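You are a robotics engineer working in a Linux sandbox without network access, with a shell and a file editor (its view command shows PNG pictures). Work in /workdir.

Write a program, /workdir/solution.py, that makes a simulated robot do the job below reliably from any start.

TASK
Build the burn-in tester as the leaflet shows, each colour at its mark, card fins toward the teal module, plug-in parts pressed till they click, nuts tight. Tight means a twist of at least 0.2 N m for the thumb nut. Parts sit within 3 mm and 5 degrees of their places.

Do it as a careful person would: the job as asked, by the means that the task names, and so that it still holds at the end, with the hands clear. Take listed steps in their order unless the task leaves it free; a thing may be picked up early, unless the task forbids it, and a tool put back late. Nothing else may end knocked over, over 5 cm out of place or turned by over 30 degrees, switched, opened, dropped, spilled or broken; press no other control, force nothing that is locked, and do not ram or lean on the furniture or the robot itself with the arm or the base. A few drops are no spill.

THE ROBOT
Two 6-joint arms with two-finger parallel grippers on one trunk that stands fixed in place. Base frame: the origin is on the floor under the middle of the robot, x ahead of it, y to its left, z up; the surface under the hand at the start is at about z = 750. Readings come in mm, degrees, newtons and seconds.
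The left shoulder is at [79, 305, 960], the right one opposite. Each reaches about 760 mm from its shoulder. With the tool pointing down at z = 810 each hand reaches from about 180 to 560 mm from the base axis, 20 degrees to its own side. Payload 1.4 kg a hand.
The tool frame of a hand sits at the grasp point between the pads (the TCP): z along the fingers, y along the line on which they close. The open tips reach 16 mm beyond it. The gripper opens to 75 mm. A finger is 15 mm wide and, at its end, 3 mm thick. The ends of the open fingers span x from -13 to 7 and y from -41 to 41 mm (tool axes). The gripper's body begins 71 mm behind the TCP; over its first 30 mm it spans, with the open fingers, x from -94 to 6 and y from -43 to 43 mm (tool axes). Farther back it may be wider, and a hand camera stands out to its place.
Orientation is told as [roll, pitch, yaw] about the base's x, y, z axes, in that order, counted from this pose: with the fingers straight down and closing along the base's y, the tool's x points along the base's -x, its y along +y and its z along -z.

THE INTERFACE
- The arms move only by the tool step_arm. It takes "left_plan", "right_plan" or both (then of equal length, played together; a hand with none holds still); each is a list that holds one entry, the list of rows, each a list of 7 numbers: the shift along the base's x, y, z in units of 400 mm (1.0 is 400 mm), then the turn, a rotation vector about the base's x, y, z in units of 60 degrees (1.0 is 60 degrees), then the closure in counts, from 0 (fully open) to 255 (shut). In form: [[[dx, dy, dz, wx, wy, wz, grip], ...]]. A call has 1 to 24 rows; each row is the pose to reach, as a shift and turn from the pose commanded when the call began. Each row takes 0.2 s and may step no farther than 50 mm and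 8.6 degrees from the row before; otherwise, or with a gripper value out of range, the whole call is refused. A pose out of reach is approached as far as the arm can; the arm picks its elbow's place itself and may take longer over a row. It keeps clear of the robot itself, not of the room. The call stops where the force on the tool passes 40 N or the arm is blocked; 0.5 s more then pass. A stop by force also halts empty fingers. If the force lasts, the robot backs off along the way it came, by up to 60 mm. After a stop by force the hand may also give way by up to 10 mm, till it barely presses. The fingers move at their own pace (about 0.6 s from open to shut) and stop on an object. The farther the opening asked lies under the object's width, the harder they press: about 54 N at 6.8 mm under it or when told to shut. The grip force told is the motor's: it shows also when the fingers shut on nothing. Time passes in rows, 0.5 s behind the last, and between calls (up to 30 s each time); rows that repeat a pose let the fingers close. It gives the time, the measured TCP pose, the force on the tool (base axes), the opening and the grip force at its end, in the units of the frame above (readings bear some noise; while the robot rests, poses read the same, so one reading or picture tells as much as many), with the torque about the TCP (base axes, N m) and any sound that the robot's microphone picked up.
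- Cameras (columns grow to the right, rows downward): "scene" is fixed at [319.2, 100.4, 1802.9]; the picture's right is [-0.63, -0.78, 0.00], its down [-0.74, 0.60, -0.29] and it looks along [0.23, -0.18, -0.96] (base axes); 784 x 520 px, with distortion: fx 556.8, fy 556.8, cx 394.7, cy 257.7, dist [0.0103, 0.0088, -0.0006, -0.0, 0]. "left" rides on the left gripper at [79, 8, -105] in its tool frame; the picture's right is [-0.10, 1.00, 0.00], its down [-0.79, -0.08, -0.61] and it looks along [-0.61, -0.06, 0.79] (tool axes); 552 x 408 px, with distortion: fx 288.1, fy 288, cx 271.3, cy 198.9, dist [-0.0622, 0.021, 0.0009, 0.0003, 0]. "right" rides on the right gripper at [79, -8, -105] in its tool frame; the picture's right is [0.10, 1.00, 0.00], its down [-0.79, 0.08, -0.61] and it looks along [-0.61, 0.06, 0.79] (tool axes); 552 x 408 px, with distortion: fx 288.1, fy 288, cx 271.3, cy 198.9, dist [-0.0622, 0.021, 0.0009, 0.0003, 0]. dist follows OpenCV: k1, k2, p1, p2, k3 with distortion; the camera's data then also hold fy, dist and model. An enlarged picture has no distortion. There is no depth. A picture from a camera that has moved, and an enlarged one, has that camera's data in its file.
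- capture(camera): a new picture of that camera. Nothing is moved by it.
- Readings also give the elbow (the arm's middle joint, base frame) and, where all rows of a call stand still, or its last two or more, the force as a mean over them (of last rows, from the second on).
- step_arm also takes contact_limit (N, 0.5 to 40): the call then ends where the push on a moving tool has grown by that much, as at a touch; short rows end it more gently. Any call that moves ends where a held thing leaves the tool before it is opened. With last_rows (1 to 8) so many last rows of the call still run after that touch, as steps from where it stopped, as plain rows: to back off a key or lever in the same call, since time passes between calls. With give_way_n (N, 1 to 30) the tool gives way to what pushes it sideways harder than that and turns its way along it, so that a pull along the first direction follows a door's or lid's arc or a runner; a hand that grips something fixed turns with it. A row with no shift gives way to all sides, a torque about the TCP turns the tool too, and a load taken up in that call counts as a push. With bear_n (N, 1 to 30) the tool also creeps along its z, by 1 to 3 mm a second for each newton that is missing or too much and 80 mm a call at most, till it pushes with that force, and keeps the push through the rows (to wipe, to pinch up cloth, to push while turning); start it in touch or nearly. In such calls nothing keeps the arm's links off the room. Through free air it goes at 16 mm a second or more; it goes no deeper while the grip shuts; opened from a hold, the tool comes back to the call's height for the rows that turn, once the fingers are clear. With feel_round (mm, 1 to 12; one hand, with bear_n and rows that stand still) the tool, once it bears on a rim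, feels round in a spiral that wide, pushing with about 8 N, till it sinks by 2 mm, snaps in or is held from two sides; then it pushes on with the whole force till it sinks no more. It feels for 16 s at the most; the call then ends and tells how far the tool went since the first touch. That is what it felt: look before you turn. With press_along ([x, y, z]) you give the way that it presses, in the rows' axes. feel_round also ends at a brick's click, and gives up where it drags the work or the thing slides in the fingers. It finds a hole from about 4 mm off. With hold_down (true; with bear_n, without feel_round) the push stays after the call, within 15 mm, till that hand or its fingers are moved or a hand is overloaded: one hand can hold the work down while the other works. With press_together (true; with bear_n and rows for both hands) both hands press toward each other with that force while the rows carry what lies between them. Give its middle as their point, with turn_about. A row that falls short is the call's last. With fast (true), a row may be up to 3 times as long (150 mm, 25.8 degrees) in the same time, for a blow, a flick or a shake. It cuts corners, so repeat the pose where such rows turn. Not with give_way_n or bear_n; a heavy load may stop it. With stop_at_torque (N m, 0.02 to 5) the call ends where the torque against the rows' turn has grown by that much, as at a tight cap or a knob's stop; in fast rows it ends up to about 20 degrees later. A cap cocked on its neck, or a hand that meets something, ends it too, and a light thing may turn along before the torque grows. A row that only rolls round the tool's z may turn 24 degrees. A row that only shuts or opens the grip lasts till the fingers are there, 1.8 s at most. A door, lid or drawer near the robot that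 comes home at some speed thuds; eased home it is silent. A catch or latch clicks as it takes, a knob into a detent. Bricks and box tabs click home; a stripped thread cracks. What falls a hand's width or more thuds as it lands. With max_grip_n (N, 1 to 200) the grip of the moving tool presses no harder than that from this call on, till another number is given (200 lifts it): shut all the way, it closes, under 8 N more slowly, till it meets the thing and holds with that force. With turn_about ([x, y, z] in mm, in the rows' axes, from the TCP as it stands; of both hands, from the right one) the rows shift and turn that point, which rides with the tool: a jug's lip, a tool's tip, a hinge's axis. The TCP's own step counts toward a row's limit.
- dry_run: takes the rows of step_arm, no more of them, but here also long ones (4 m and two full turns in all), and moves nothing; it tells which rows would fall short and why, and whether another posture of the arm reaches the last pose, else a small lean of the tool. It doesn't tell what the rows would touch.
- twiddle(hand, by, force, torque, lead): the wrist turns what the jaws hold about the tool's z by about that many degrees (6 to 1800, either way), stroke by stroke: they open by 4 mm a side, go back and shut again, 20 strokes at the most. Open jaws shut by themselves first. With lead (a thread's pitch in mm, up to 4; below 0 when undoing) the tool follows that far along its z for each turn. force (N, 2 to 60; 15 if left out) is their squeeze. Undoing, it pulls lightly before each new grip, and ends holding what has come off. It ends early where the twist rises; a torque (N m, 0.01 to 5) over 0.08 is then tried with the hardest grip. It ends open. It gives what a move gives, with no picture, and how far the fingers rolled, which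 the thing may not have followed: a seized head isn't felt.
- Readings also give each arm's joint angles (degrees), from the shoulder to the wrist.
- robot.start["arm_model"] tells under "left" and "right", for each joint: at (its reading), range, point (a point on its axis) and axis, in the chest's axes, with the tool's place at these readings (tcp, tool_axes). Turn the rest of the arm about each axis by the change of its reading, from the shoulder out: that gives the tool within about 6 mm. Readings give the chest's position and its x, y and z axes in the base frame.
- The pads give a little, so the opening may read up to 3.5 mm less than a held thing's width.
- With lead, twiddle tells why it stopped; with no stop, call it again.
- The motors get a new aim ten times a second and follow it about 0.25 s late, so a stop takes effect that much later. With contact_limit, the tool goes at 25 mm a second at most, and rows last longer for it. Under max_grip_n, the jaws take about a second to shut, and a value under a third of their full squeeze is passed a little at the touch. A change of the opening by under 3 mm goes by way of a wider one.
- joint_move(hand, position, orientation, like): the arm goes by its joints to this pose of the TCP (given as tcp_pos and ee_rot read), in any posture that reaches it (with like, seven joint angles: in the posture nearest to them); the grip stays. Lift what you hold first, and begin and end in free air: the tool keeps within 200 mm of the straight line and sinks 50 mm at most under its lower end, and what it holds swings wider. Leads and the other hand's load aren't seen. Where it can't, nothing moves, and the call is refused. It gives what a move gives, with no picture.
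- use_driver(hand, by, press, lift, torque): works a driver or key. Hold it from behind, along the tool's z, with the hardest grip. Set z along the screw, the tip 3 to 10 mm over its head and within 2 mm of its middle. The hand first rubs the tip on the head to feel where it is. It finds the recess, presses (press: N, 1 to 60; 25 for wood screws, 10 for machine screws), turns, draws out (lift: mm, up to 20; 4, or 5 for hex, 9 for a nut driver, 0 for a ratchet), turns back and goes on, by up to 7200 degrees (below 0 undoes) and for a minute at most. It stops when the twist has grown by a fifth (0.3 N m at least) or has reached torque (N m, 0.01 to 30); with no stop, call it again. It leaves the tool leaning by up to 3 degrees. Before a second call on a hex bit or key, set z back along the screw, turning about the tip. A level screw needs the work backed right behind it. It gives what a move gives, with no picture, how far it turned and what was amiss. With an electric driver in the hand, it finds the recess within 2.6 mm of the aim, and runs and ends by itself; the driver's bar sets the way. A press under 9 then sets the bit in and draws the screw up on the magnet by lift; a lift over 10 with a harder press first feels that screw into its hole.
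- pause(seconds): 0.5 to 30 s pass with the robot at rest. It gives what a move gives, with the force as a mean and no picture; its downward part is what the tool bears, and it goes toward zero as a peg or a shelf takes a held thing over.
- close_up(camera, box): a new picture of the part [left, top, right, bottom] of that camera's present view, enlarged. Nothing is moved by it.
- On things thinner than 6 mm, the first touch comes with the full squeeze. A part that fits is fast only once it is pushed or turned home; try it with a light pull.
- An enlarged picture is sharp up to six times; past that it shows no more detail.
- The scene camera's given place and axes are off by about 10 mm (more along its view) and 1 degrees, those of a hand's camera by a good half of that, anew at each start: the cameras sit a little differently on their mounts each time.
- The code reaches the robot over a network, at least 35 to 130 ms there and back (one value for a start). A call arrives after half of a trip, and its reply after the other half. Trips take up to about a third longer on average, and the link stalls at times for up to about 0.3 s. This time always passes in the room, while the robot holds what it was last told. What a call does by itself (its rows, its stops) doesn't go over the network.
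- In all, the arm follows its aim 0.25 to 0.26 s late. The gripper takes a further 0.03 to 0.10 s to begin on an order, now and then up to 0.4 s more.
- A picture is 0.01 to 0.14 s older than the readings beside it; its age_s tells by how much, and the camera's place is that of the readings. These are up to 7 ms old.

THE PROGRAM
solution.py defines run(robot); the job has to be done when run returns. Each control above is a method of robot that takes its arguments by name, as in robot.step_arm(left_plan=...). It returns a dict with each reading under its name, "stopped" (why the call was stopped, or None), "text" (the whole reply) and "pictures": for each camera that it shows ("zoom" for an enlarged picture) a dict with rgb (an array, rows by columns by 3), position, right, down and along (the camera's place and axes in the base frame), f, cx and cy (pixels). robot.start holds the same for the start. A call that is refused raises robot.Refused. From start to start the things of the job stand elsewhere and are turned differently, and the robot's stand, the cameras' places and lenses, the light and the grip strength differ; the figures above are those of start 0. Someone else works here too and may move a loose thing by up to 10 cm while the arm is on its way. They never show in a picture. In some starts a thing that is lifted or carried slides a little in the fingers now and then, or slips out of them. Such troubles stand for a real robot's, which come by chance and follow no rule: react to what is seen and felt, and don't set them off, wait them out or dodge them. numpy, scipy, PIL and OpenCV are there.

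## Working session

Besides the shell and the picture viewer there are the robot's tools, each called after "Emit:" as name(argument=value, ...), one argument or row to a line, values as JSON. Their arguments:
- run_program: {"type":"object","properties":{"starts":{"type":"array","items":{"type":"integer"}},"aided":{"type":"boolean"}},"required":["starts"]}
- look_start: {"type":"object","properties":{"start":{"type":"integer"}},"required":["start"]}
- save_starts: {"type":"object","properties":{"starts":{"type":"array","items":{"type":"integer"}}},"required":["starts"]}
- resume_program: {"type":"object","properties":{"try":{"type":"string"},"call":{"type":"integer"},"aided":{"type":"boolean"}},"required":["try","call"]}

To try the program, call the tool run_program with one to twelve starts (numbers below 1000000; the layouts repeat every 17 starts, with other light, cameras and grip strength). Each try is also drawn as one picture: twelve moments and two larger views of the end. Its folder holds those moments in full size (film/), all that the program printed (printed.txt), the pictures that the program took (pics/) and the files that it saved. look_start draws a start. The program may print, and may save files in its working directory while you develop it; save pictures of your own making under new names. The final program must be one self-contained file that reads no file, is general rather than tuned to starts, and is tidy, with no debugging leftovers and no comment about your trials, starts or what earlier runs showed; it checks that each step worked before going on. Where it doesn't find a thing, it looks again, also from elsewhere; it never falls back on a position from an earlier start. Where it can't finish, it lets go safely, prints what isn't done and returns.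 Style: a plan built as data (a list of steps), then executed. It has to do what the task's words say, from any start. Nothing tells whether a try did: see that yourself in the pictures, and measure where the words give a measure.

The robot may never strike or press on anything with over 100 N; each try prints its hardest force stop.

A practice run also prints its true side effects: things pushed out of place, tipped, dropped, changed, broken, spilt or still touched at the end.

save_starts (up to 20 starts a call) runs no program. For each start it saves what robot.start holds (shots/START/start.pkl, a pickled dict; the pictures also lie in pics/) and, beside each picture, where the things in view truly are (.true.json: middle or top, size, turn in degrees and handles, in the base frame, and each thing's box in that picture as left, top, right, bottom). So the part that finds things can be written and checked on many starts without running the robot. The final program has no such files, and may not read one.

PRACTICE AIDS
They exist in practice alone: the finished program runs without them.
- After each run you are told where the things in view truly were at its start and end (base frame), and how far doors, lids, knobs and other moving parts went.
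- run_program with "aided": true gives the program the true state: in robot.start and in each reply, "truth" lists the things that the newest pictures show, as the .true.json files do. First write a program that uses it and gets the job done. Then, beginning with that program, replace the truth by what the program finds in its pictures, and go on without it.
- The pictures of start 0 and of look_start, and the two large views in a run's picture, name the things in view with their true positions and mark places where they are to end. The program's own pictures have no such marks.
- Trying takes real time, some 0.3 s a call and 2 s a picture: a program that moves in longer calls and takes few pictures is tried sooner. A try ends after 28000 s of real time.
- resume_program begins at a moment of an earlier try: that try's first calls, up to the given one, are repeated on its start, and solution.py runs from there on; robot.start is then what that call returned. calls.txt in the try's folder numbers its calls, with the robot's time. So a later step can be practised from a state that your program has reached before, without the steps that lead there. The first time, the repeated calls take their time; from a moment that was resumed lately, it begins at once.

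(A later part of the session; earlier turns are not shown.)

Emit:
run_program(
  starts=[53,54,56,1039,1044,1061,1067,1072,1074,1086,1089,1093],
  aided=true,
)

```text
start 53: the program ran to its end; ended at 224 s after 144 calls; force stops 0; side effects: none; picture: runs/041_start53/film.png
truly, at the start (base frame, mm): retaining bar middle [645.0, -339.0, 766.0], turned -100.0 degrees; fan cartridge middle [625.0, 235.0, 784.0], turned -57.0 degrees; fan cartridge middle [677.0, 154.0, 784.0], turned -57.0 degrees; plug-in relay middle [520.0, -374.0, 767.0], turned -67.0 degrees; plug-in relay middle [498.0, -297.0, 767.0], turned -82.0 degrees; power module middle [561.0, -308.0, 763.0], turned -87.0 degrees; network module middle [577.0, -222.0, 763.0], turned -90.0 degrees; red computer card middle [411.0, 201.0, 786.0], turned -95.0 degrees; yellow computer card middle [405.0, 138.0, 786.0], turned -95.0 degrees; green computer card middle [417.0, 265.0, 786.0], turned -95.0 degrees; white computer card middle [408.0, 169.0, 786.0], turned -95.0 degrees; orange computer card middle [414.0, 233.0, 786.0], turned -95.0 degrees; purple blade fuse middle [421.0, -207.0, 764.0], turned -89.0 degrees; orange blade fuse middle [421.0, -171.0, 764.0], turned -89.0 degrees; orange blade fuse middle [422.0, -243.0, 764.0], turned -89.0 degrees; purple blade fuse middle [422.0, -315.0, 764.0], turned -89.0 degrees
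truly, at the end (base frame, mm): retaining bar middle [645.0, -339.0, 766.0], turned -100.0 degrees; fan cartridge middle [625.0, 235.0, 784.0], turned -57.0 degrees; fan cartridge middle [677.0, 154.0, 784.0], turned -57.0 degrees; plug-in relay middle [520.0, -374.0, 767.0], turned -67.0 degrees; plug-in relay middle [498.0, -297.0, 767.0], turned -82.0 degrees; power module middle [561.0, -308.0, 763.0], turned -87.0 degrees; network module middle [577.0, -222.0, 763.0], turned -90.0 degrees; red computer card middle [411.0, 201.0, 786.0], turned -95.0 degrees; yellow computer card middle [405.0, 138.0, 786.0], turned -95.0 degrees; green computer card middle [417.0, 265.0, 786.0], turned -95.0 degrees; white computer card middle [408.0, 169.0, 786.0], turned -95.0 degrees; orange computer card middle [414.0, 233.0, 786.0], turned -95.0 degrees; purple blade fuse middle [263.0, -241.0, 753.0], turned -90.0 degrees; orange blade fuse middle [250.0, -176.0, 753.0], turned -130.0 degrees; orange blade fuse middle [262.0, -299.0, 753.0], turned -91.0 degrees; purple blade fuse middle [421.0, -327.0, 764.0], turned -91.0 degrees
done
mode 1 [[-2.7, 0.3], [2.6, -0.8], [2.5, -1.6], [-7.1, -1.7], [1.2, -1.2]]

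start 54: the program ran to its end; ended at 181 s after 110 calls; force stops 0; side effects: br fuse4 is still touched; picture: runs/041_start54/film.png
truly, at the start (base frame, mm): retaining bar middle [653.0, -340.0, 766.0], turned -87.0 degrees; fan cartridge middle [693.0, 201.0, 784.0], turned -95.0 degrees; fan cartridge middle [684.0, 106.0, 784.0], turned -95.0 degrees; plug-in relay middle [545.0, -410.0, 767.0], turned -63.0 degrees; plug-in relay middle [695.0, -491.0, 767.0], turned -97.0 degrees; power module middle [582.0, -343.0, 763.0], turned -82.0 degrees; network module middle [575.0, -286.0, 763.0], turned -102.0 degrees; red computer card middle [539.0, 189.0, 786.0], turned -97.0 degrees; yellow computer card middle [531.0, 126.0, 786.0], turned -97.0 degrees; green computer card middle [546.0, 253.0, 786.0], turned -97.0 degrees; white computer card middle [535.0, 157.0, 786.0], turned -97.0 degrees; orange computer card middle [543.0, 221.0, 786.0], turned -97.0 degrees; purple blade fuse middle [455.0, -319.0, 764.0], turned -91.0 degrees; orange blade fuse middle [456.0, -283.0, 764.0], turned -91.0 degrees; orange blade fuse middle [455.0, -355.0, 764.0], turned -91.0 degrees; purple blade fuse middle [454.0, -427.0, 764.0], turned -91.0 degrees
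truly, at the end (base frame, mm): retaining bar middle [653.0, -340.0, 766.0], turned -87.0 degrees; fan cartridge middle [693.0, 201.0, 784.0], turned -95.0 degrees; fan cartridge middle [684.0, 106.0, 784.0], turned -95.0 degrees; plug-in relay middle [545.0, -410.0, 767.0], turned -63.0 degrees; plug-in relay middle [695.0, -491.0, 767.0], turned -97.0 degrees; power module middle [582.0, -343.0, 763.0], turned -82.0 degrees; network module middle [575.0, -286.0, 763.0], turned -102.0 degrees; red computer card middle [539.0, 189.0, 786.0], turned -97.0 degrees; yellow computer card middle [531.0, 126.0, 786.0], turned -97.0 degrees; green computer card middle [546.0, 253.0, 786.0], turned -97.0 degrees; white computer card middle [535.0, 157.0, 786.0], turned -97.0 degrees; orange computer card middle [543.0, 221.0, 786.0], turned -97.0 degrees; purple blade fuse middle [269.0, -292.0, 759.0], turned 103.0 degrees; orange blade fuse middle [282.0, -283.0, 753.0], turned -91.0 degrees; orange blade fuse middle [263.0, -425.0, 753.0], turned 85.0 degrees; purple blade fuse middle [452.0, -426.0, 764.0], turned -89.0 degrees
done
mode 0 [[-0.7, 0.8], [-5.3, -1.5], [3.6, 1.2], [-2.8, 2.1], 'the right arm was stopped on its way']

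start 56: the program ran to its end; ended at 172 s after 117 calls; force stops 0; side effects: none; picture: runs/041_start56/film.png
truly, at the start (base frame, mm): retaining bar middle [644.0, -344.0, 766.0], turned -93.0 degrees; fan cartridge middle [566.0, 256.0, 784.0], turned -60.0 degrees; fan cartridge middle [613.0, 172.0, 784.0], turned -60.0 degrees; plug-in relay middle [563.0, -358.0, 767.0], turned -92.0 degrees; plug-in relay middle [553.0, -451.0, 767.0], turned -50.0 degrees; power module middle [568.0, -285.0, 763.0], turned -89.0 degrees; network module middle [557.0, -220.0, 763.0], turned -94.0 degrees; red computer card middle [407.0, 193.0, 786.0], turned -124.0 degrees; yellow computer card middle [372.0, 140.0, 786.0], turned -124.0 degrees; green computer card middle [443.0, 247.0, 786.0], turned -124.0 degrees; white computer card middle [390.0, 167.0, 786.0], turned -124.0 degrees; orange computer card middle [425.0, 220.0, 786.0], turned -124.0 degrees; purple blade fuse middle [368.0, -256.0, 764.0], turned -65.0 degrees; orange blade fuse middle [353.0, -223.0, 764.0], turned -65.0 degrees; orange blade fuse middle [383.0, -288.0, 764.0], turned -65.0 degrees; purple blade fuse middle [413.0, -354.0, 764.0], turned -65.0 degrees
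truly, at the end (base frame, mm): retaining bar middle [644.0, -344.0, 766.0], turned -93.0 degrees; fan cartridge middle [566.0, 256.0, 784.0], turned -60.0 degrees; fan cartridge middle [613.0, 172.0, 784.0], turned -60.0 degrees; plug-in relay middle [563.0, -358.0, 767.0], turned -92.0 degrees; plug-in relay middle [553.0, -451.0, 767.0], turned -50.0 degrees; power module middle [568.0, -285.0, 763.0], turned -89.0 degrees; network module middle [557.0, -220.0, 763.0], turned -94.0 degrees; red computer card middle [407.0, 193.0, 786.0], turned -124.0 degrees; yellow computer card middle [372.0, 140.0, 786.0], turned -124.0 degrees; green computer card middle [443.0, 247.0, 786.0], turned -124.0 degrees; white computer card middle [390.0, 167.0, 786.0], turned -124.0 degrees; orange computer card middle [425.0, 220.0, 786.0], turned -124.0 degrees; purple blade fuse middle [263.0, -281.0, 753.0], turned -64.0 degrees; orange blade fuse middle [280.0, -134.0, 753.0], turned -66.0 degrees; orange blade fuse middle [272.0, -336.0, 753.0], turned -65.0 degrees; purple blade fuse middle [409.0, -355.0, 764.0], turned -64.0 degrees
done
mode 2 [[-5.1, -0.3], [-3.0, 1.3], [2.7, 0.9], [0.8, 1.7], [-4.1, 1.5]]

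start 1039: the program ran to its end; ended at 225 s after 138 calls; force stops 0; side effects: none; picture: runs/041_start1039/film.png
truly, at the start (base frame, mm): retaining bar middle [645.0, -339.0, 766.0], turned -100.0 degrees; fan cartridge middle [625.0, 235.0, 784.0], turned -57.0 degrees; fan cartridge middle [677.0, 154.0, 784.0], turned -57.0 degrees; plug-in relay middle [520.0, -374.0, 767.0], turned -67.0 degrees; plug-in relay middle [498.0, -297.0, 767.0], turned -82.0 degrees; power module middle [561.0, -308.0, 763.0], turned -87.0 degrees; network module middle [577.0, -222.0, 763.0], turned -90.0 degrees; red computer card middle [411.0, 201.0, 786.0], turned -95.0 degrees; yellow computer card middle [405.0, 138.0, 786.0], turned -95.0 degrees; green computer card middle [417.0, 265.0, 786.0], turned -95.0 degrees; white computer card middle [408.0, 169.0, 786.0], turned -95.0 degrees; orange computer card middle [414.0, 233.0, 786.0], turned -95.0 degrees; purple blade fuse middle [421.0, -207.0, 764.0], turned -89.0 degrees; orange blade fuse middle [421.0, -171.0, 764.0], turned -89.0 degrees; orange blade fuse middle [422.0, -243.0, 764.0], turned -89.0 degrees; purple blade fuse middle [422.0, -315.0, 764.0], turned -89.0 degrees
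truly, at the end (base frame, mm): retaining bar middle [645.0, -339.0, 766.0], turned -100.0 degrees; fan cartridge middle [625.0, 235.0, 784.0], turned -57.0 degrees; fan cartridge middle [677.0, 154.0, 784.0], turned -57.0 degrees; plug-in relay middle [520.0, -374.0, 767.0], turned -67.0 degrees; plug-in relay middle [498.0, -297.0, 767.0], turned -82.0 degrees; power module middle [561.0, -308.0, 763.0], turned -87.0 degrees; network module middle [577.0, -222.0, 763.0], turned -90.0 degrees; red computer card middle [411.0, 201.0, 786.0], turned -95.0 degrees; yellow computer card middle [405.0, 138.0, 786.0], turned -95.0 degrees; green computer card middle [417.0, 265.0, 786.0], turned -95.0 degrees; white computer card middle [408.0, 169.0, 786.0], turned -95.0 degrees; orange computer card middle [414.0, 233.0, 786.0], turned -95.0 degrees; purple blade fuse middle [265.0, -214.0, 759.0], turned 92.0 degrees; orange blade fuse middle [276.0, -187.0, 753.0], turned -89.0 degrees; orange blade fuse middle [264.0, -299.0, 753.0], turned -91.0 degrees; purple blade fuse middle [418.0, -328.0, 764.0], turned -91.0 degrees
done
mode 0 [[-3.0, 0.7], [1.3, -0.2], [3.1, -1.4], [-6.4, -1.7], [0.4, -0.8]]

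start 1044: the program ran to its end; ended at 163 s after 101 calls; force stops 0; side effects: none; picture: runs/041_start1044/film.png
truly, at the start (base frame, mm): retaining bar middle [649.0, -316.0, 766.0], turned -104.0 degrees; fan cartridge middle [620.0, 235.0, 784.0], turned -81.0 degrees; fan cartridge middle [636.0, 140.0, 784.0], turned -81.0 degrees; plug-in relay middle [493.0, -287.0, 767.0], turned -83.0 degrees; plug-in relay middle [464.0, -446.0, 767.0], turned -80.0 degrees; power module middle [562.0, -303.0, 763.0], turned -97.0 degrees; network module middle [560.0, -222.0, 763.0], turned -87.0 degrees; red computer card middle [431.0, 206.0, 786.0], turned -95.0 degrees; yellow computer card middle [425.0, 143.0, 786.0], turned -95.0 degrees; green computer card middle [437.0, 270.0, 786.0], turned -95.0 degrees; white computer card middle [428.0, 174.0, 786.0], turned -95.0 degrees; orange computer card middle [434.0, 238.0, 786.0], turned -95.0 degrees; purple blade fuse middle [389.0, -241.0, 764.0], turned -111.0 degrees; orange blade fuse middle [402.0, -208.0, 764.0], turned -111.0 degrees; orange blade fuse middle [376.0, -275.0, 764.0], turned -111.0 degrees; purple blade fuse middle [350.0, -342.0, 764.0], turned -111.0 degrees
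truly, at the end (base frame, mm): retaining bar middle [649.0, -316.0, 766.0], turned -104.0 degrees; fan cartridge middle [620.0, 235.0, 784.0], turned -81.0 degrees; fan cartridge middle [636.0, 140.0, 784.0], turned -81.0 degrees; plug-in relay middle [493.0, -287.0, 767.0], turned -83.0 degrees; plug-in relay middle [464.0, -446.0, 767.0], turned -80.0 degrees; power module middle [562.0, -303.0, 763.0], turned -97.0 degrees; network module middle [560.0, -222.0, 763.0], turned -87.0 degrees; red computer card middle [431.0, 206.0, 786.0], turned -95.0 degrees; yellow computer card middle [425.0, 143.0, 786.0], turned -95.0 degrees; green computer card middle [437.0, 270.0, 786.0], turned -95.0 degrees; white computer card middle [428.0, 174.0, 786.0], turned -95.0 degrees; orange computer card middle [434.0, 238.0, 786.0], turned -95.0 degrees; purple blade fuse middle [395.0, -270.0, 764.0], turned -113.0 degrees; orange blade fuse middle [409.0, -237.0, 764.0], turned -113.0 degrees; orange blade fuse middle [381.0, -303.0, 764.0], turned -113.0 degrees; purple blade fuse middle [353.0, -369.0, 764.0], turned -113.0 degrees
done
mode 1 ['the orange fuse is not where it was']

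start 1061: the program ran to its end; ended at 161 s after 101 calls; force stops 0; side effects: none; picture: runs/041_start1061/film.png
truly, at the start (base frame, mm): retaining bar middle [649.0, -316.0, 766.0], turned -104.0 degrees; fan cartridge middle [620.0, 235.0, 784.0], turned -81.0 degrees; fan cartridge middle [636.0, 140.0, 784.0], turned -81.0 degrees; plug-in relay middle [493.0, -287.0, 767.0], turned -83.0 degrees; plug-in relay middle [464.0, -445.0, 767.0], turned -80.0 degrees; power module middle [562.0, -303.0, 763.0], turned -97.0 degrees; network module middle [560.0, -222.0, 763.0], turned -87.0 degrees; red computer card middle [431.0, 206.0, 786.0], turned -95.0 degrees; yellow computer card middle [425.0, 143.0, 786.0], turned -95.0 degrees; green computer card middle [437.0, 270.0, 786.0], turned -95.0 degrees; white computer card middle [428.0, 174.0, 786.0], turned -95.0 degrees; orange computer card middle [434.0, 238.0, 786.0], turned -95.0 degrees; purple blade fuse middle [389.0, -241.0, 764.0], turned -111.0 degrees; orange blade fuse middle [402.0, -208.0, 764.0], turned -111.0 degrees; orange blade fuse middle [376.0, -275.0, 764.0], turned -111.0 degrees; purple blade fuse middle [351.0, -342.0, 764.0], turned -111.0 degrees
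truly, at the end (base frame, mm): retaining bar middle [649.0, -316.0, 766.0], turned -104.0 degrees; fan cartridge middle [620.0, 235.0, 784.0], turned -81.0 degrees; fan cartridge middle [636.0, 140.0, 784.0], turned -81.0 degrees; plug-in relay middle [493.0, -287.0, 767.0], turned -83.0 degrees; plug-in relay middle [464.0, -445.0, 767.0], turned -80.0 degrees; power module middle [562.0, -303.0, 763.0], turned -97.0 degrees; network module middle [560.0, -222.0, 763.0], turned -87.0 degrees; red computer card middle [431.0, 206.0, 786.0], turned -95.0 degrees; yellow computer card middle [425.0, 143.0, 786.0], turned -95.0 degrees; green computer card middle [437.0, 270.0, 786.0], turned -95.0 degrees; white computer card middle [428.0, 174.0, 786.0], turned -95.0 degrees; orange computer card middle [434.0, 238.0, 786.0], turned -95.0 degrees; purple blade fuse middle [389.0, -271.0, 764.0], turned -111.0 degrees; orange blade fuse middle [402.0, -237.0, 764.0], turned -112.0 degrees; orange blade fuse middle [376.0, -304.0, 764.0], turned -111.0 degrees; thumb nut middle [695.0, -188.0, 757.0], turned -95.0 degrees
done
mode 2 ['the orange fuse is not where it was']

start 1067: the program ran to its end; ended at 191 s after 121 calls; force stops 0; side effects: none; picture: runs/041_start1067/film.png
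truly, at the start (base frame, mm): retaining bar middle [651.0, -389.0, 766.0], turned -92.0 degrees; fan cartridge middle [671.0, 203.0, 784.0], turned -122.0 degrees; fan cartridge middle [620.0, 122.0, 784.0], turned -122.0 degrees; plug-in relay middle [506.0, -331.0, 767.0], turned -100.0 degrees; plug-in relay middle [553.0, -455.0, 767.0], turned -107.0 degrees; power module middle [561.0, -333.0, 763.0], turned -88.0 degrees; network module middle [584.0, -271.0, 763.0], turned -100.0 degrees; red computer card middle [472.0, 171.0, 786.0], turned -110.0 degrees; yellow computer card middle [450.0, 110.0, 786.0], turned -110.0 degrees; green computer card middle [494.0, 231.0, 786.0], turned -110.0 degrees; white computer card middle [461.0, 140.0, 786.0], turned -110.0 degrees; orange computer card middle [483.0, 201.0, 786.0], turned -110.0 degrees; purple blade fuse middle [452.0, -314.0, 764.0], turned -85.0 degrees; orange blade fuse middle [449.0, -278.0, 764.0], turned -85.0 degrees; orange blade fuse middle [455.0, -350.0, 764.0], turned -85.0 degrees; purple blade fuse middle [460.0, -421.0, 764.0], turned -85.0 degrees
truly, at the end (base frame, mm): retaining bar middle [651.0, -389.0, 766.0], turned -92.0 degrees; fan cartridge middle [671.0, 203.0, 784.0], turned -122.0 degrees; fan cartridge middle [620.0, 122.0, 784.0], turned -122.0 degrees; plug-in relay middle [506.0, -331.0, 767.0], turned -100.0 degrees; power module middle [561.0, -333.0, 763.0], turned -88.0 degrees; network module middle [584.0, -271.0, 763.0], turned -100.0 degrees; red computer card middle [472.0, 171.0, 786.0], turned -110.0 degrees; yellow computer card middle [450.0, 110.0, 786.0], turned -110.0 degrees; green computer card middle [494.0, 231.0, 786.0], turned -110.0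 degrees; white computer card middle [461.0, 140.0, 786.0], turned -110.0 degrees; orange computer card middle [483.0, 201.0, 786.0], turned -110.0 degrees; purple blade fuse middle [262.0, -330.0, 753.0], turned -86.0 degrees; orange blade fuse middle [276.0, -273.0, 753.0], turned -86.0 degrees; orange blade fuse middle [261.0, -388.0, 753.0], turned -85.0 degrees; orange blade fuse middle [451.0, -385.0, 764.0], turned -85.0 degrees; thumb nut middle [722.0, -147.0, 757.0], turned -91.0 degrees
done
mode 1 [[-0.8, -0.3], [-5.7, 1.0], [3.3, 0.6], 'the right arm was stopped on its way']

start 1072: the program ran to its end; ended at 170 s after 111 calls; force stops 0; side effects: none; picture: runs/041_start1072/film.png
truly, at the start (base frame, mm): retaining bar middle [644.0, -330.0, 766.0], turned -100.0 degrees; fan cartridge middle [572.0, 279.0, 784.0], turned -86.0 degrees; fan cartridge middle [579.0, 183.0, 784.0], turned -86.0 degrees; plug-in relay middle [467.0, -262.0, 767.0], turned -115.0 degrees; plug-in relay middle [597.0, -462.0, 767.0], turned -89.0 degrees; power module middle [573.0, -285.0, 763.0], turned -95.0 degrees; network module middle [567.0, -225.0, 763.0], turned -88.0 degrees; red computer card middle [435.0, 204.0, 786.0], turned -94.0 degrees; yellow computer card middle [430.0, 140.0, 786.0], turned -94.0 degrees; green computer card middle [439.0, 268.0, 786.0], turned -94.0 degrees; white computer card middle [432.0, 172.0, 786.0], turned -94.0 degrees; orange computer card middle [437.0, 236.0, 786.0], turned -94.0 degrees; purple blade fuse middle [395.0, -208.0, 764.0], turned -104.0 degrees; orange blade fuse middle [404.0, -173.0, 764.0], turned -104.0 degrees; orange blade fuse middle [386.0, -243.0, 764.0], turned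 -104.0 degrees; purple blade fuse middle [369.0, -313.0, 764.0], turned -104.0 degrees
truly, at the end (base frame, mm): retaining bar middle [644.0, -330.0, 766.0], turned -100.0 degrees; fan cartridge middle [572.0, 279.0, 784.0], turned -86.0 degrees; fan cartridge middle [579.0, 183.0, 784.0], turned -86.0 degrees; plug-in relay middle [467.0, -262.0, 767.0], turned -115.0 degrees; plug-in relay middle [597.0, -462.0, 767.0], turned -89.0 degrees; power module middle [573.0, -285.0, 763.0], turned -95.0 degrees; network module middle [567.0, -225.0, 763.0], turned -88.0 degrees; red computer card middle [435.0, 204.0, 786.0], turned -94.0 degrees; yellow computer card middle [430.0, 140.0, 786.0], turned -94.0 degrees; green computer card middle [439.0, 268.0, 786.0], turned -94.0 degrees; white computer card middle [432.0, 172.0, 786.0], turned -94.0 degrees; orange computer card middle [437.0, 236.0, 786.0], turned -94.0 degrees; purple blade fuse middle [397.0, -241.0, 764.0], turned -105.0 degrees; orange blade fuse middle [406.0, -206.0, 764.0], turned -104.0 degrees; orange blade fuse middle [389.0, -276.0, 764.0], turned -106.0 degrees; orange blade fuse middle [380.0, -310.0, 764.0], turned -107.0 degrees
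done
mode 1 ['the orange fuse has moved']

start 1074: the program ran to its end; ended at 180 s after 120 calls; force stops 0; side effects: br fuse4 is still touched; picture: runs/041_start1074/film.png
truly, at the start (base frame, mm): retaining bar middle [652.0, -340.0, 766.0], turned -87.0 degrees; fan cartridge middle [693.0, 201.0, 784.0], turned -95.0 degrees; fan cartridge middle [684.0, 106.0, 784.0], turned -95.0 degrees; plug-in relay middle [545.0, -410.0, 767.0], turned -63.0 degrees; plug-in relay middle [695.0, -491.0, 767.0], turned -97.0 degrees; power module middle [581.0, -343.0, 763.0], turned -82.0 degrees; network module middle [575.0, -286.0, 763.0], turned -102.0 degrees; yellow computer card middle [531.0, 126.0, 786.0], turned -97.0 degrees; green computer card middle [546.0, 253.0, 786.0], turned -97.0 degrees; white computer card middle [535.0, 157.0, 786.0], turned -97.0 degrees; orange computer card middle [543.0, 221.0, 786.0], turned -97.0 degrees; purple blade fuse middle [455.0, -319.0, 764.0], turned -91.0 degrees; orange blade fuse middle [456.0, -283.0, 764.0], turned -91.0 degrees; orange blade fuse middle [455.0, -355.0, 764.0], turned -91.0 degrees; purple blade fuse middle [454.0, -427.0, 764.0], turned -91.0 degrees; orange blade fuse middle [455.0, -391.0, 764.0], turned -91.0 degrees
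truly, at the end (base frame, mm): retaining bar middle [652.0, -340.0, 766.0], turned -87.0 degrees; fan cartridge middle [693.0, 201.0, 784.0], turned -95.0 degrees; fan cartridge middle [684.0, 106.0, 784.0], turned -95.0 degrees; plug-in relay middle [545.0, -410.0, 767.0], turned -63.0 degrees; plug-in relay middle [695.0, -491.0, 767.0], turned -97.0 degrees; power module middle [581.0, -343.0, 763.0], turned -82.0 degrees; network module middle [575.0, -286.0, 763.0], turned -102.0 degrees; red computer card middle [539.0, 189.0, 786.0], turned -97.0 degrees; yellow computer card middle [531.0, 126.0, 786.0], turned -97.0 degrees; green computer card middle [546.0, 253.0, 786.0], turned -97.0 degrees; white computer card middle [535.0, 157.0, 786.0], turned -97.0 degrees; orange computer card middle [543.0, 221.0, 786.0], turned -97.0 degrees; purple blade fuse middle [288.0, -338.0, 753.0], turned -88.0 degrees; orange blade fuse middle [284.0, -281.0, 753.0], turned -95.0 degrees; orange blade fuse middle [283.0, -431.0, 759.0], turned -145.0 degrees; purple blade fuse middle [453.0, -427.0, 764.0], turned -89.0 degrees
done
mode 2 [[0.0, 0.8], [-4.4, 2.8], [2.1, 2.2], [-1.8, 2.1], 'the right arm was stopped on its way']

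start 1086: the program ran to its end; ended at 170 s after 115 calls; force stops 0; side effects: none; picture: runs/041_start1086/film.png
truly, at the start (base frame, mm): retaining bar middle [656.0, -364.0, 766.0], turned -79.0 degrees; fan cartridge middle [614.0, 248.0, 784.0], turned -78.0 degrees; fan cartridge middle [634.0, 154.0, 784.0], turned -78.0 degrees; plug-in relay middle [569.0, -401.0, 767.0], turned -79.0 degrees; plug-in relay middle [659.0, -487.0, 767.0], turned -80.0 degrees; power module middle [555.0, -351.0, 763.0], turned -84.0 degrees; network module middle [578.0, -291.0, 763.0], turned -89.0 degrees; red computer card middle [504.0, 173.0, 786.0], turned -74.0 degrees; yellow computer card middle [521.0, 111.0, 786.0], turned -74.0 degrees; green computer card middle [487.0, 234.0, 786.0], turned -74.0 degrees; white computer card middle [512.0, 142.0, 786.0], turned -74.0 degrees; orange computer card middle [495.0, 203.0, 786.0], turned -74.0 degrees; purple blade fuse middle [449.0, -350.0, 764.0], turned -119.0 degrees; orange blade fuse middle [466.0, -319.0, 764.0], turned -119.0 degrees; orange blade fuse middle [431.0, -382.0, 764.0], turned -119.0 degrees; purple blade fuse middle [396.0, -444.0, 764.0], turned -119.0 degrees
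truly, at the end (base frame, mm): retaining bar middle [656.0, -364.0, 766.0], turned -79.0 degrees; fan cartridge middle [614.0, 248.0, 784.0], turned -78.0 degrees; fan cartridge middle [634.0, 154.0, 784.0], turned -78.0 degrees; plug-in relay middle [569.0, -401.0, 767.0], turned -79.0 degrees; plug-in relay middle [659.0, -487.0, 767.0], turned -80.0 degrees; power module middle [555.0, -351.0, 763.0], turned -84.0 degrees; network module middle [578.0, -291.0, 763.0], turned -89.0 degrees; red computer card middle [504.0, 173.0, 786.0], turned -74.0 degrees; yellow computer card middle [521.0, 111.0, 786.0], turned -74.0 degrees; green computer card middle [487.0, 234.0, 786.0], turned -74.0 degrees; white computer card middle [512.0, 142.0, 786.0], turned -74.0 degrees; orange computer card middle [495.0, 203.0, 786.0], turned -74.0 degrees; purple blade fuse middle [284.0, -369.0, 753.0], turned -118.0 degrees; orange blade fuse middle [278.0, -316.0, 753.0], turned -120.0 degrees; orange blade fuse middle [291.0, -426.0, 753.0], turned -119.0 degrees; purple blade fuse middle [394.0, -443.0, 764.0], turned -121.0 degrees
done
mode 0 [[-0.5, 0.0], [-2.6, 0.7], [3.5, 0.3], [-3.4, -1.6], 'the right arm was stopped on its way']

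start 1089: the program ran to its end; ended at 175 s after 111 calls; force stops 0; side effects: none; picture: runs/041_start1089/film.png
truly, at the start (base frame, mm): retaining bar middle [644.0, -331.0, 766.0], turned -100.0 degrees; fan cartridge middle [572.0, 279.0, 784.0], turned -86.0 degrees; fan cartridge middle [579.0, 183.0, 784.0], turned -86.0 degrees; plug-in relay middle [466.0, -262.0, 767.0], turned -115.0 degrees; plug-in relay middle [597.0, -463.0, 767.0], turned -89.0 degrees; power module middle [573.0, -285.0, 763.0], turned -95.0 degrees; network module middle [567.0, -225.0, 763.0], turned -88.0 degrees; red computer card middle [435.0, 204.0, 786.0], turned -94.0 degrees; yellow computer card middle [430.0, 140.0, 786.0], turned -94.0 degrees; green computer card middle [439.0, 268.0, 786.0], turned -94.0 degrees; white computer card middle [432.0, 172.0, 786.0], turned -94.0 degrees; orange computer card middle [437.0, 236.0, 786.0], turned -94.0 degrees; purple blade fuse middle [395.0, -208.0, 764.0], turned -104.0 degrees; orange blade fuse middle [404.0, -173.0, 764.0], turned -104.0 degrees; orange blade fuse middle [386.0, -243.0, 764.0], turned -104.0 degrees; purple blade fuse middle [369.0, -313.0, 764.0], turned -104.0 degrees
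truly, at the end (base frame, mm): retaining bar middle [644.0, -331.0, 766.0], turned -100.0 degrees; fan cartridge middle [572.0, 279.0, 784.0], turned -86.0 degrees; fan cartridge middle [579.0, 183.0, 784.0], turned -86.0 degrees; plug-in relay middle [466.0, -262.0, 767.0], turned -115.0 degrees; power module middle [573.0, -285.0, 763.0], turned -95.0 degrees; network module middle [567.0, -225.0, 763.0], turned -88.0 degrees; red computer card middle [435.0, 204.0, 786.0], turned -94.0 degrees; yellow computer card middle [430.0, 140.0, 786.0], turned -94.0 degrees; green computer card middle [439.0, 268.0, 786.0], turned -94.0 degrees; white computer card middle [432.0, 172.0, 786.0], turned -94.0 degrees; orange computer card middle [437.0, 236.0, 786.0], turned -94.0 degrees; purple blade fuse middle [396.0, -240.0, 764.0], turned -104.0 degrees; orange blade fuse middle [405.0, -205.0, 764.0], turned -104.0 degrees; orange blade fuse middle [387.0, -275.0, 764.0], turned -104.0 degrees; purple blade fuse middle [370.0, -345.0, 764.0], turned -104.0 degrees; orange blade fuse middle [378.0, -310.0, 764.0], turned -104.0 degrees
done
mode 2 ['the orange fuse has moved']

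start 1093: the program ran to its end; ended at 200 s after 134 calls; force stops 0; side effects: none; picture: runs/041_start1093/film.png
truly, at the start (base frame, mm): retaining bar middle [644.0, -344.0, 766.0], turned -93.0 degrees; fan cartridge middle [566.0, 256.0, 784.0], turned -60.0 degrees; fan cartridge middle [613.0, 172.0, 784.0], turned -60.0 degrees; plug-in relay middle [563.0, -358.0, 767.0], turned -92.0 degrees; plug-in relay middle [553.0, -451.0, 767.0], turned -50.0 degrees; power module middle [568.0, -285.0, 763.0], turned -89.0 degrees; network module middle [557.0, -220.0, 763.0], turned -94.0 degrees; red computer card middle [407.0, 193.0, 786.0], turned -124.0 degrees; yellow computer card middle [372.0, 140.0, 786.0], turned -124.0 degrees; green computer card middle [443.0, 247.0, 786.0], turned -124.0 degrees; white computer card middle [390.0, 167.0, 786.0], turned -124.0 degrees; orange computer card middle [425.0, 220.0, 786.0], turned -124.0 degrees; purple blade fuse middle [368.0, -256.0, 764.0], turned -65.0 degrees; orange blade fuse middle [353.0, -223.0, 764.0], turned -65.0 degrees; orange blade fuse middle [383.0, -288.0, 764.0], turned -65.0 degrees; purple blade fuse middle [413.0, -354.0, 764.0], turned -65.0 degrees
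truly, at the end (base frame, mm): retaining bar middle [644.0, -344.0, 766.0], turned -93.0 degrees; fan cartridge middle [566.0, 256.0, 784.0], turned -60.0 degrees; fan cartridge middle [613.0, 172.0, 784.0], turned -60.0 degrees; plug-in relay middle [563.0, -358.0, 767.0], turned -92.0 degrees; plug-in relay middle [553.0, -451.0, 767.0], turned -50.0 degrees; power module middle [568.0, -285.0, 763.0], turned -89.0 degrees; network module middle [557.0, -220.0, 763.0], turned -94.0 degrees; red computer card middle [407.0, 193.0, 786.0], turned -124.0 degrees; yellow computer card middle [372.0, 140.0, 786.0], turned -124.0 degrees; green computer card middle [443.0, 247.0, 786.0], turned -124.0 degrees; white computer card middle [390.0, 167.0, 786.0], turned -124.0 degrees; orange computer card middle [425.0, 220.0, 786.0], turned -124.0 degrees; purple blade fuse middle [257.0, -289.0, 753.0], turned -64.0 degrees; orange blade fuse middle [267.0, -226.0, 753.0], turned -65.0 degrees; orange blade fuse middle [272.0, -334.0, 753.0], turned -62.0 degrees; purple blade fuse middle [408.0, -355.0, 764.0], turned -63.0 degrees
done
mode 2 [[-2.3, -0.1], [-2.3, 1.0], [-2.7, 2.5], [2.9, 2.6], [-3.8, 2.2]]
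```

```bash
cd /workdir; for s in 1044 1061 1072 1089; do echo == $s; grep "locate fuse\|lane\|inspect\|TROUBLE\|bench \|too low\|gripped" runs/041_start$s/log.txt | cut -c1-120; done; grep -h "bench [0-9]" runs/041*/log.txt | cut -c6- | tr '\n' ';'; grep -h "bench [0-9]" runs/035*/log.txt | cut -c6- | tr '\n' ';'; grep -h TROUBLE runs/041*/log.txt
```

```text
== 1044
  75 bench 212.00 -536.00
 116   locate fuse strip 0.64 0.76 0.71 645 0.55 [388.5 -248.3 -0.9 -0.1 0.1 -21.3]
 151 lane 4.56 9.70 30
 161 inspect fuse strip right 0.81 203 [1.6 7.9 -1.5 -0.2 0.1 0.0]
 169  gripped [0.6 -0.4 1.2 -0.3 0.2 -0.2] 7.20
 284   locate fuse strip 0.76 0.74 0.74 707 0.63 [394.4 -278.3 -1.5 0.1 0.1 -23.3]
 321 inspect orange fuse right 0.17 12 [6.9 19.3 2.2 -0.4 0.1 0.5]
 323 inspect orange fuse right 0.35 37 [7.3 27.4 0.5 0.8 -0.7 4.0]
== 1061
  77 bench 212.00 -536.00
 123   locate fuse strip 0.61 0.71 0.72 701 0.57 [386.8 -248.2 -1.3 -0.1 0.0 -21.8]
 154 lane 2.79 9.70 30
 164 inspect fuse strip right 0.81 194 [1.2 7.9 -0.5 -0.1 0.1 -0.1]
 172  gripped [-0.3 0.8 -0.0 -0.1 -0.0 0.2] 7.40
 286   locate fuse strip 0.74 0.75 0.74 671 0.58 [388.6 -279.8 -0.6 -0.0 -0.1 -21.6]
 322 inspect orange fuse right 0.28 20 [-10.1 -13.8 -0.7 2.3 4.1 0.6]
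 324 inspect orange fuse right 0.17 36 [3.8 -28.9 -0.3 1.0 0.4 3.6]
== 1072
 107 bench 200.00 -540.00
 141   locate fuse strip 0.65 0.69 0.70 667 0.53 [380.0 -215.8 -0.5 -0.1 0.0 -14.3]
 170 lane -11.27 4.78 35
 177 inspect fuse strip right 0.81 217 [-4.2 2.4 -0.3 -0.2 0.1 -0.1]
 183  gripped [-1.1 -0.3 1.2 0.1 0.3 -0.0] 7.20
 287   locate fuse strip 0.73 0.73 0.73 651 0.59 [381.9 -250.0 -2.0 -0.0 0.4 -14.8]
 319 inspect orange fuse right 0.07 18 [5.0 6.2 0.7 -0.2 -0.1 1.1]
 321 inspect orange fuse right 0.47 31 [-21.5 -34.6 0.5 2.4 -0.5 -0.6]
== 1089
  98 bench 200.00 -540.00
 146   locate fuse strip 0.68 0.73 0.70 612 0.53 [380.7 -216.9 -0.3 -0.1 0.1 -14.6]
 182 lane -11.14 5.50 35
 191 inspect fuse strip right 0.82 216 [-4.5 2.8 0.0 -0.2 0.0 -0.0]
 197  gripped [-0.6 -0.6 0.7 -0.2 -0.1 -0.3] 7.10
 309   locate fuse strip 0.74 0.73 0.73 661 0.55 [380.9 -250.0 -0.5 -0.0 -0.0 -14.8]
 350 inspect orange fuse right 0.14 20 [6.5 2.2 0.4 0.2 0.4 0.7]
 352 inspect orange fuse right 0.48 33 [-21.0 -35.6 0.2 1.6 -0.4 -0.5]
bench 216.00 -540.00;bench 212.00 -536.00;bench 212.00 -536.00;bench 216.00 -580.00;bench 200.00 -540.00;bench 204.00 -588.00;bench 204.00 -588.00;bench 200.00 -540.00;bench 216.00 -544.00;bench 220.00 -540.00;bench 204.00 -588.00;bench 216.00 -544.00;bench 215.00 -585.00;bench 220.00 -570.00;bench 260.00 -530.00;bench 205.00 -535.00;bench 215.00 -585.00;bench 210.00 -530.00;bench 205.00 -535.00;bench 220.00 -540.00;bench 215.00 -580.00;bench 220.00 -575.00;
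```

```bash
cd /workdir; grep "STEP\|locate\|chassis " runs/041_start1061/log.txt | cut -c1-120; for s in 53 1039 1044 1067 1072 1089 1093 1074 1086; do echo -n "$s: "; grep -c "capture" runs/041_start$s/trace.txt; done | tr '\n' ' '; grep -h EXP runs/041_start{53,56,1039}/log.txt; grep -h "max_grip_n.: 5" runs/041_start53/trace.txt -B1 -A1| cut -c1-150 | head -4
```

```text
   0 #### STEP 0 find the chassis and read its marks
  13   locate chassis 0.57 0.61 0.90 1193 0.90 [585.5 -58.0 9.7 -0.0 -0.9 -2.5]
  25 right chassis 0.95 839 [-8.1 3.4 5.3 0.3 -1.2 -0.1] 0.35
  31 right chassis 0.80 845 [-0.6 5.6 0.7 0.6 -0.4 0.4] 1.90
  38 right chassis 0.94 1020 [3.3 0.2 1.1 0.5 -0.0 -0.0] 6.13
  56 left chassis 0.96 914 [-1.0 13.5 -8.8 2.3 1.7 0.8] 1.29
  62 left chassis 0.78 807 [1.6 -0.1 0.5 0.4 0.0 -0.1] 1.37
  68 left chassis 0.94 946 [4.1 4.2 -1.4 -0.1 -0.3 0.1] 8.83
  68 chassis [574.4 -59.1 0.0 0.0 0.0 -1.2] [0.0 0.0 0.0 0.0 0.0 0.0]
  68 #### STEP 1 find the edges of the bench
  77 #### STEP 2 find the parts
  92   locate chassis 0.85 0.79 0.90 1106 0.90 [572.5 -61.1 -2.2 -0.3 0.2 -1.1]
 114   locate fan tray 0.80 0.88 0.92 646 0.92 [631.3 174.4 -2.1 -0.4 0.2 8.1]
 123   locate fuse strip 0.61 0.71 0.72 701 0.57 [386.8 -248.2 -1.3 -0.1 0.0 -21.8]
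 128   locate bar rest 0.62 0.72 0.96 422 0.96 [644.5 -327.9 -1.4 -0.1 -0.1 -14.7]
 130   locate grey module 0.69 0.76 0.83 136 0.72 [557.6 -312.6 -1.0 0.0 0.4 -8.2]
 131   locate grey module 0.69 0.62 0.48 84 0.36 [565.7 -302.2 2.6 -0.0 -0.2 -97.5]
 131   locate grey module 0.69 0.61 0.48 84 0.36 [565.7 -302.2 2.6 -0.2 0.0 82.4]
 133   locate teal module 0.72 0.73 0.89 144 0.85 [556.5 -232.4 -1.2 -0.1 0.4 2.1]
 135   locate relay 0.73 0.82 1.00 185 1.00 [458.7 -454.3 -1.3 -0.2 0.1 10.2]
 137   locate nut 0.84 0.92 0.99 151 0.99 [733.1 -192.4 0.0 0.0 -0.1 -0.1]
 139   locate relay 0.72 0.83 1.00 153 1.00 [489.4 -295.3 -0.6 0.1 -0.1 5.6]
 140   locate nut 0.89 0.91 0.97 140 0.97 [688.5 -200.8 0.3 0.0 -0.0 -0.0]
 154   locate card rack 0.83 0.85 0.79 423 0.78 [434.1 203.4 -3.9 0.8 0.3 -6.7]
 154 #### STEP 3 draw the chassis within reach
 193 left chassis 0.90 789 [2.1 -0.6 -0.2 0.2 -0.2 0.3] 3.87
 196 right chassis 0.90 815 [0.8 1.5 0.1 0.0 -0.1 -0.1] 1.31
 217 left chassis 0.88 721 [0.9 0.1 -1.0 0.0 0.0 -0.4] 0.47
 220 right chassis 0.90 767 [0.6 0.8 0.3 0.0 0.0 -0.2] 0.72
 220 chassis [400.0 -35.9 0.0 0.0 0.0 -0.5]
 255   locate chassis 0.61 0.60 0.89 1117 0.89 [399.1 -38.5 -1.6 -0.2 0.4 -0.4]
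 265   locate card rack 0.58 0.60 0.24 241 0.18 [645.0 171.4 2.4 0.3 -0.0 11.1]
 269   locate card rack 0.56 0.60 0.24 252 0.18 [645.3 171.8 2.1 0.4 -0.1 11.2]
 279   locate fan tray 0.90 0.89 0.92 640 0.92 [632.9 172.3 -1.1 -0.3 0.1 8.1]
 286   locate fuse strip 0.74 0.75 0.74 671 0.58 [388.6 -279.8 -0.6 -0.0 -0.1 -21.6]
 292   locate bar rest 0.69 0.71 0.95 396 0.95 [646.7 -329.8 -1.0 0.0 -0.1 -14.7]
 294   locate grey module 0.75 0.75 0.91 128 0.91 [556.4 -314.3 1.6 -0.1 -0.7 -7.8]
 295   locate teal module 0.79 0.72 0.90 126 0.90 [555.7 -234.7 1.0 -0.1 -0.7 2.1]
 297   locate relay 0.83 0.82 1.00 185 1.00 [460.8 -456.5 -1.1 -0.2 0.1 10.2]
 299   locate nut 0.89 0.91 0.99 148 0.99 [736.0 -194.1 0.0 -0.0 -0.0 -0.1]
 301   locate relay 0.84 0.84 1.00 152 1.00 [491.6 -297.5 -0.6 0.0 -0.2 5.6]
 303   locate nut 0.94 0.89 0.90 133 0.90 [690.4 -202.8 0.7 -0.0 -0.0 -0.1]
 314   locate card rack 0.94 0.88 0.84 438 0.84 [437.8 203.1 -1.7 0.8 0.3 -6.6]
53: 16 1039: 16 1044: 15 1067: 16 1072: 17 1089: 17 1093: 15 1074: 15 1086: 15  312 EXP 1 [0.2 -0.3 0.1] [-1.8 -0.6 -1.3] [-1.7 -0.7 -1.3] 4.30
 348 EXP 1 [-0.9 -0.6 -0.3] [-0.4 0.1 -0.3] [0.3 0.3 -0.5] 4.30
 371 EXP 1 [0.1 -0.0 0.0] [-1.0 -0.1 -2.1] [-1.0 -0.1 -2.2] 4.30
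 393 EXP 1 [-0.3 0.5 0.0] [-1.4 0.8 -2.0] [-1.4 0.5 -1.8] 4.30
 238 EXP 2 [0.4 -1.1 -0.1] [-1.2 0.0 -1.1] [-0.9 0.6 -1.2] 4.40
 259 EXP 2 [0.3 -0.3 -0.0] [-1.1 -0.4 -0.1] [-1.1 -0.6 -0.2] 4.40
 283 EXP 2 [0.1 -0.2 -0.6] [-2.0 -0.3 -0.3] [-2.0 -0.1 -0.4] 4.40
 302 EXP 2 [1.4 -0.0 0.1] [-0.3 0.1 -0.9] [-0.3 0.4 -1.1] 4.40
 322 EXP 0 [-0.7 0.1 0.2] [0.0 0.0 0.0] [-1.8 -0.3 -0.3] 4.20
 351 EXP 0 [0.2 0.2 -0.1] [0.0 0.0 0.0] [-1.3 -0.2 -0.6] 4.30
 370 EXP 0 [0.0 -0.2 0.4] [0.0 0.0 0.0] [0.4 -0.3 0.3] 4.20
 385 EXP 0 [-0.2 1.0 -0.1] [0.0 0.0 0.0] [-2.2 0.3 0.3] 4.20
102 step_arm {'right_plan': '3 rows to [0.2, -4.1, -19.6, 0.0, -0.1, 0.0, 196.9]'} -> t156.2 [424.0, -179.9, 782.6] [-0.1, -10.7, -88.7] F[0.0, 0.5, 0
103 step_arm {'right_plan': '1 rows to [0.0, 0.0, 0.0, 0.0, 0.0, 0.0, 255.0]', 'max_grip_n': 5} -> t158.3 [422.2, -180.5, 781.3] [-0.4, -10.7, -88.2] 
104 step_arm {'right_plan': '1 rows to [0.0, 0.0, 0.0, 0.0, 0.0, 0.0, 255.0]', 'max_grip_n': 200} -> t159.5 [422.3, -180.6, 781.3] [-0.4, -10.7, -88.2
--
```

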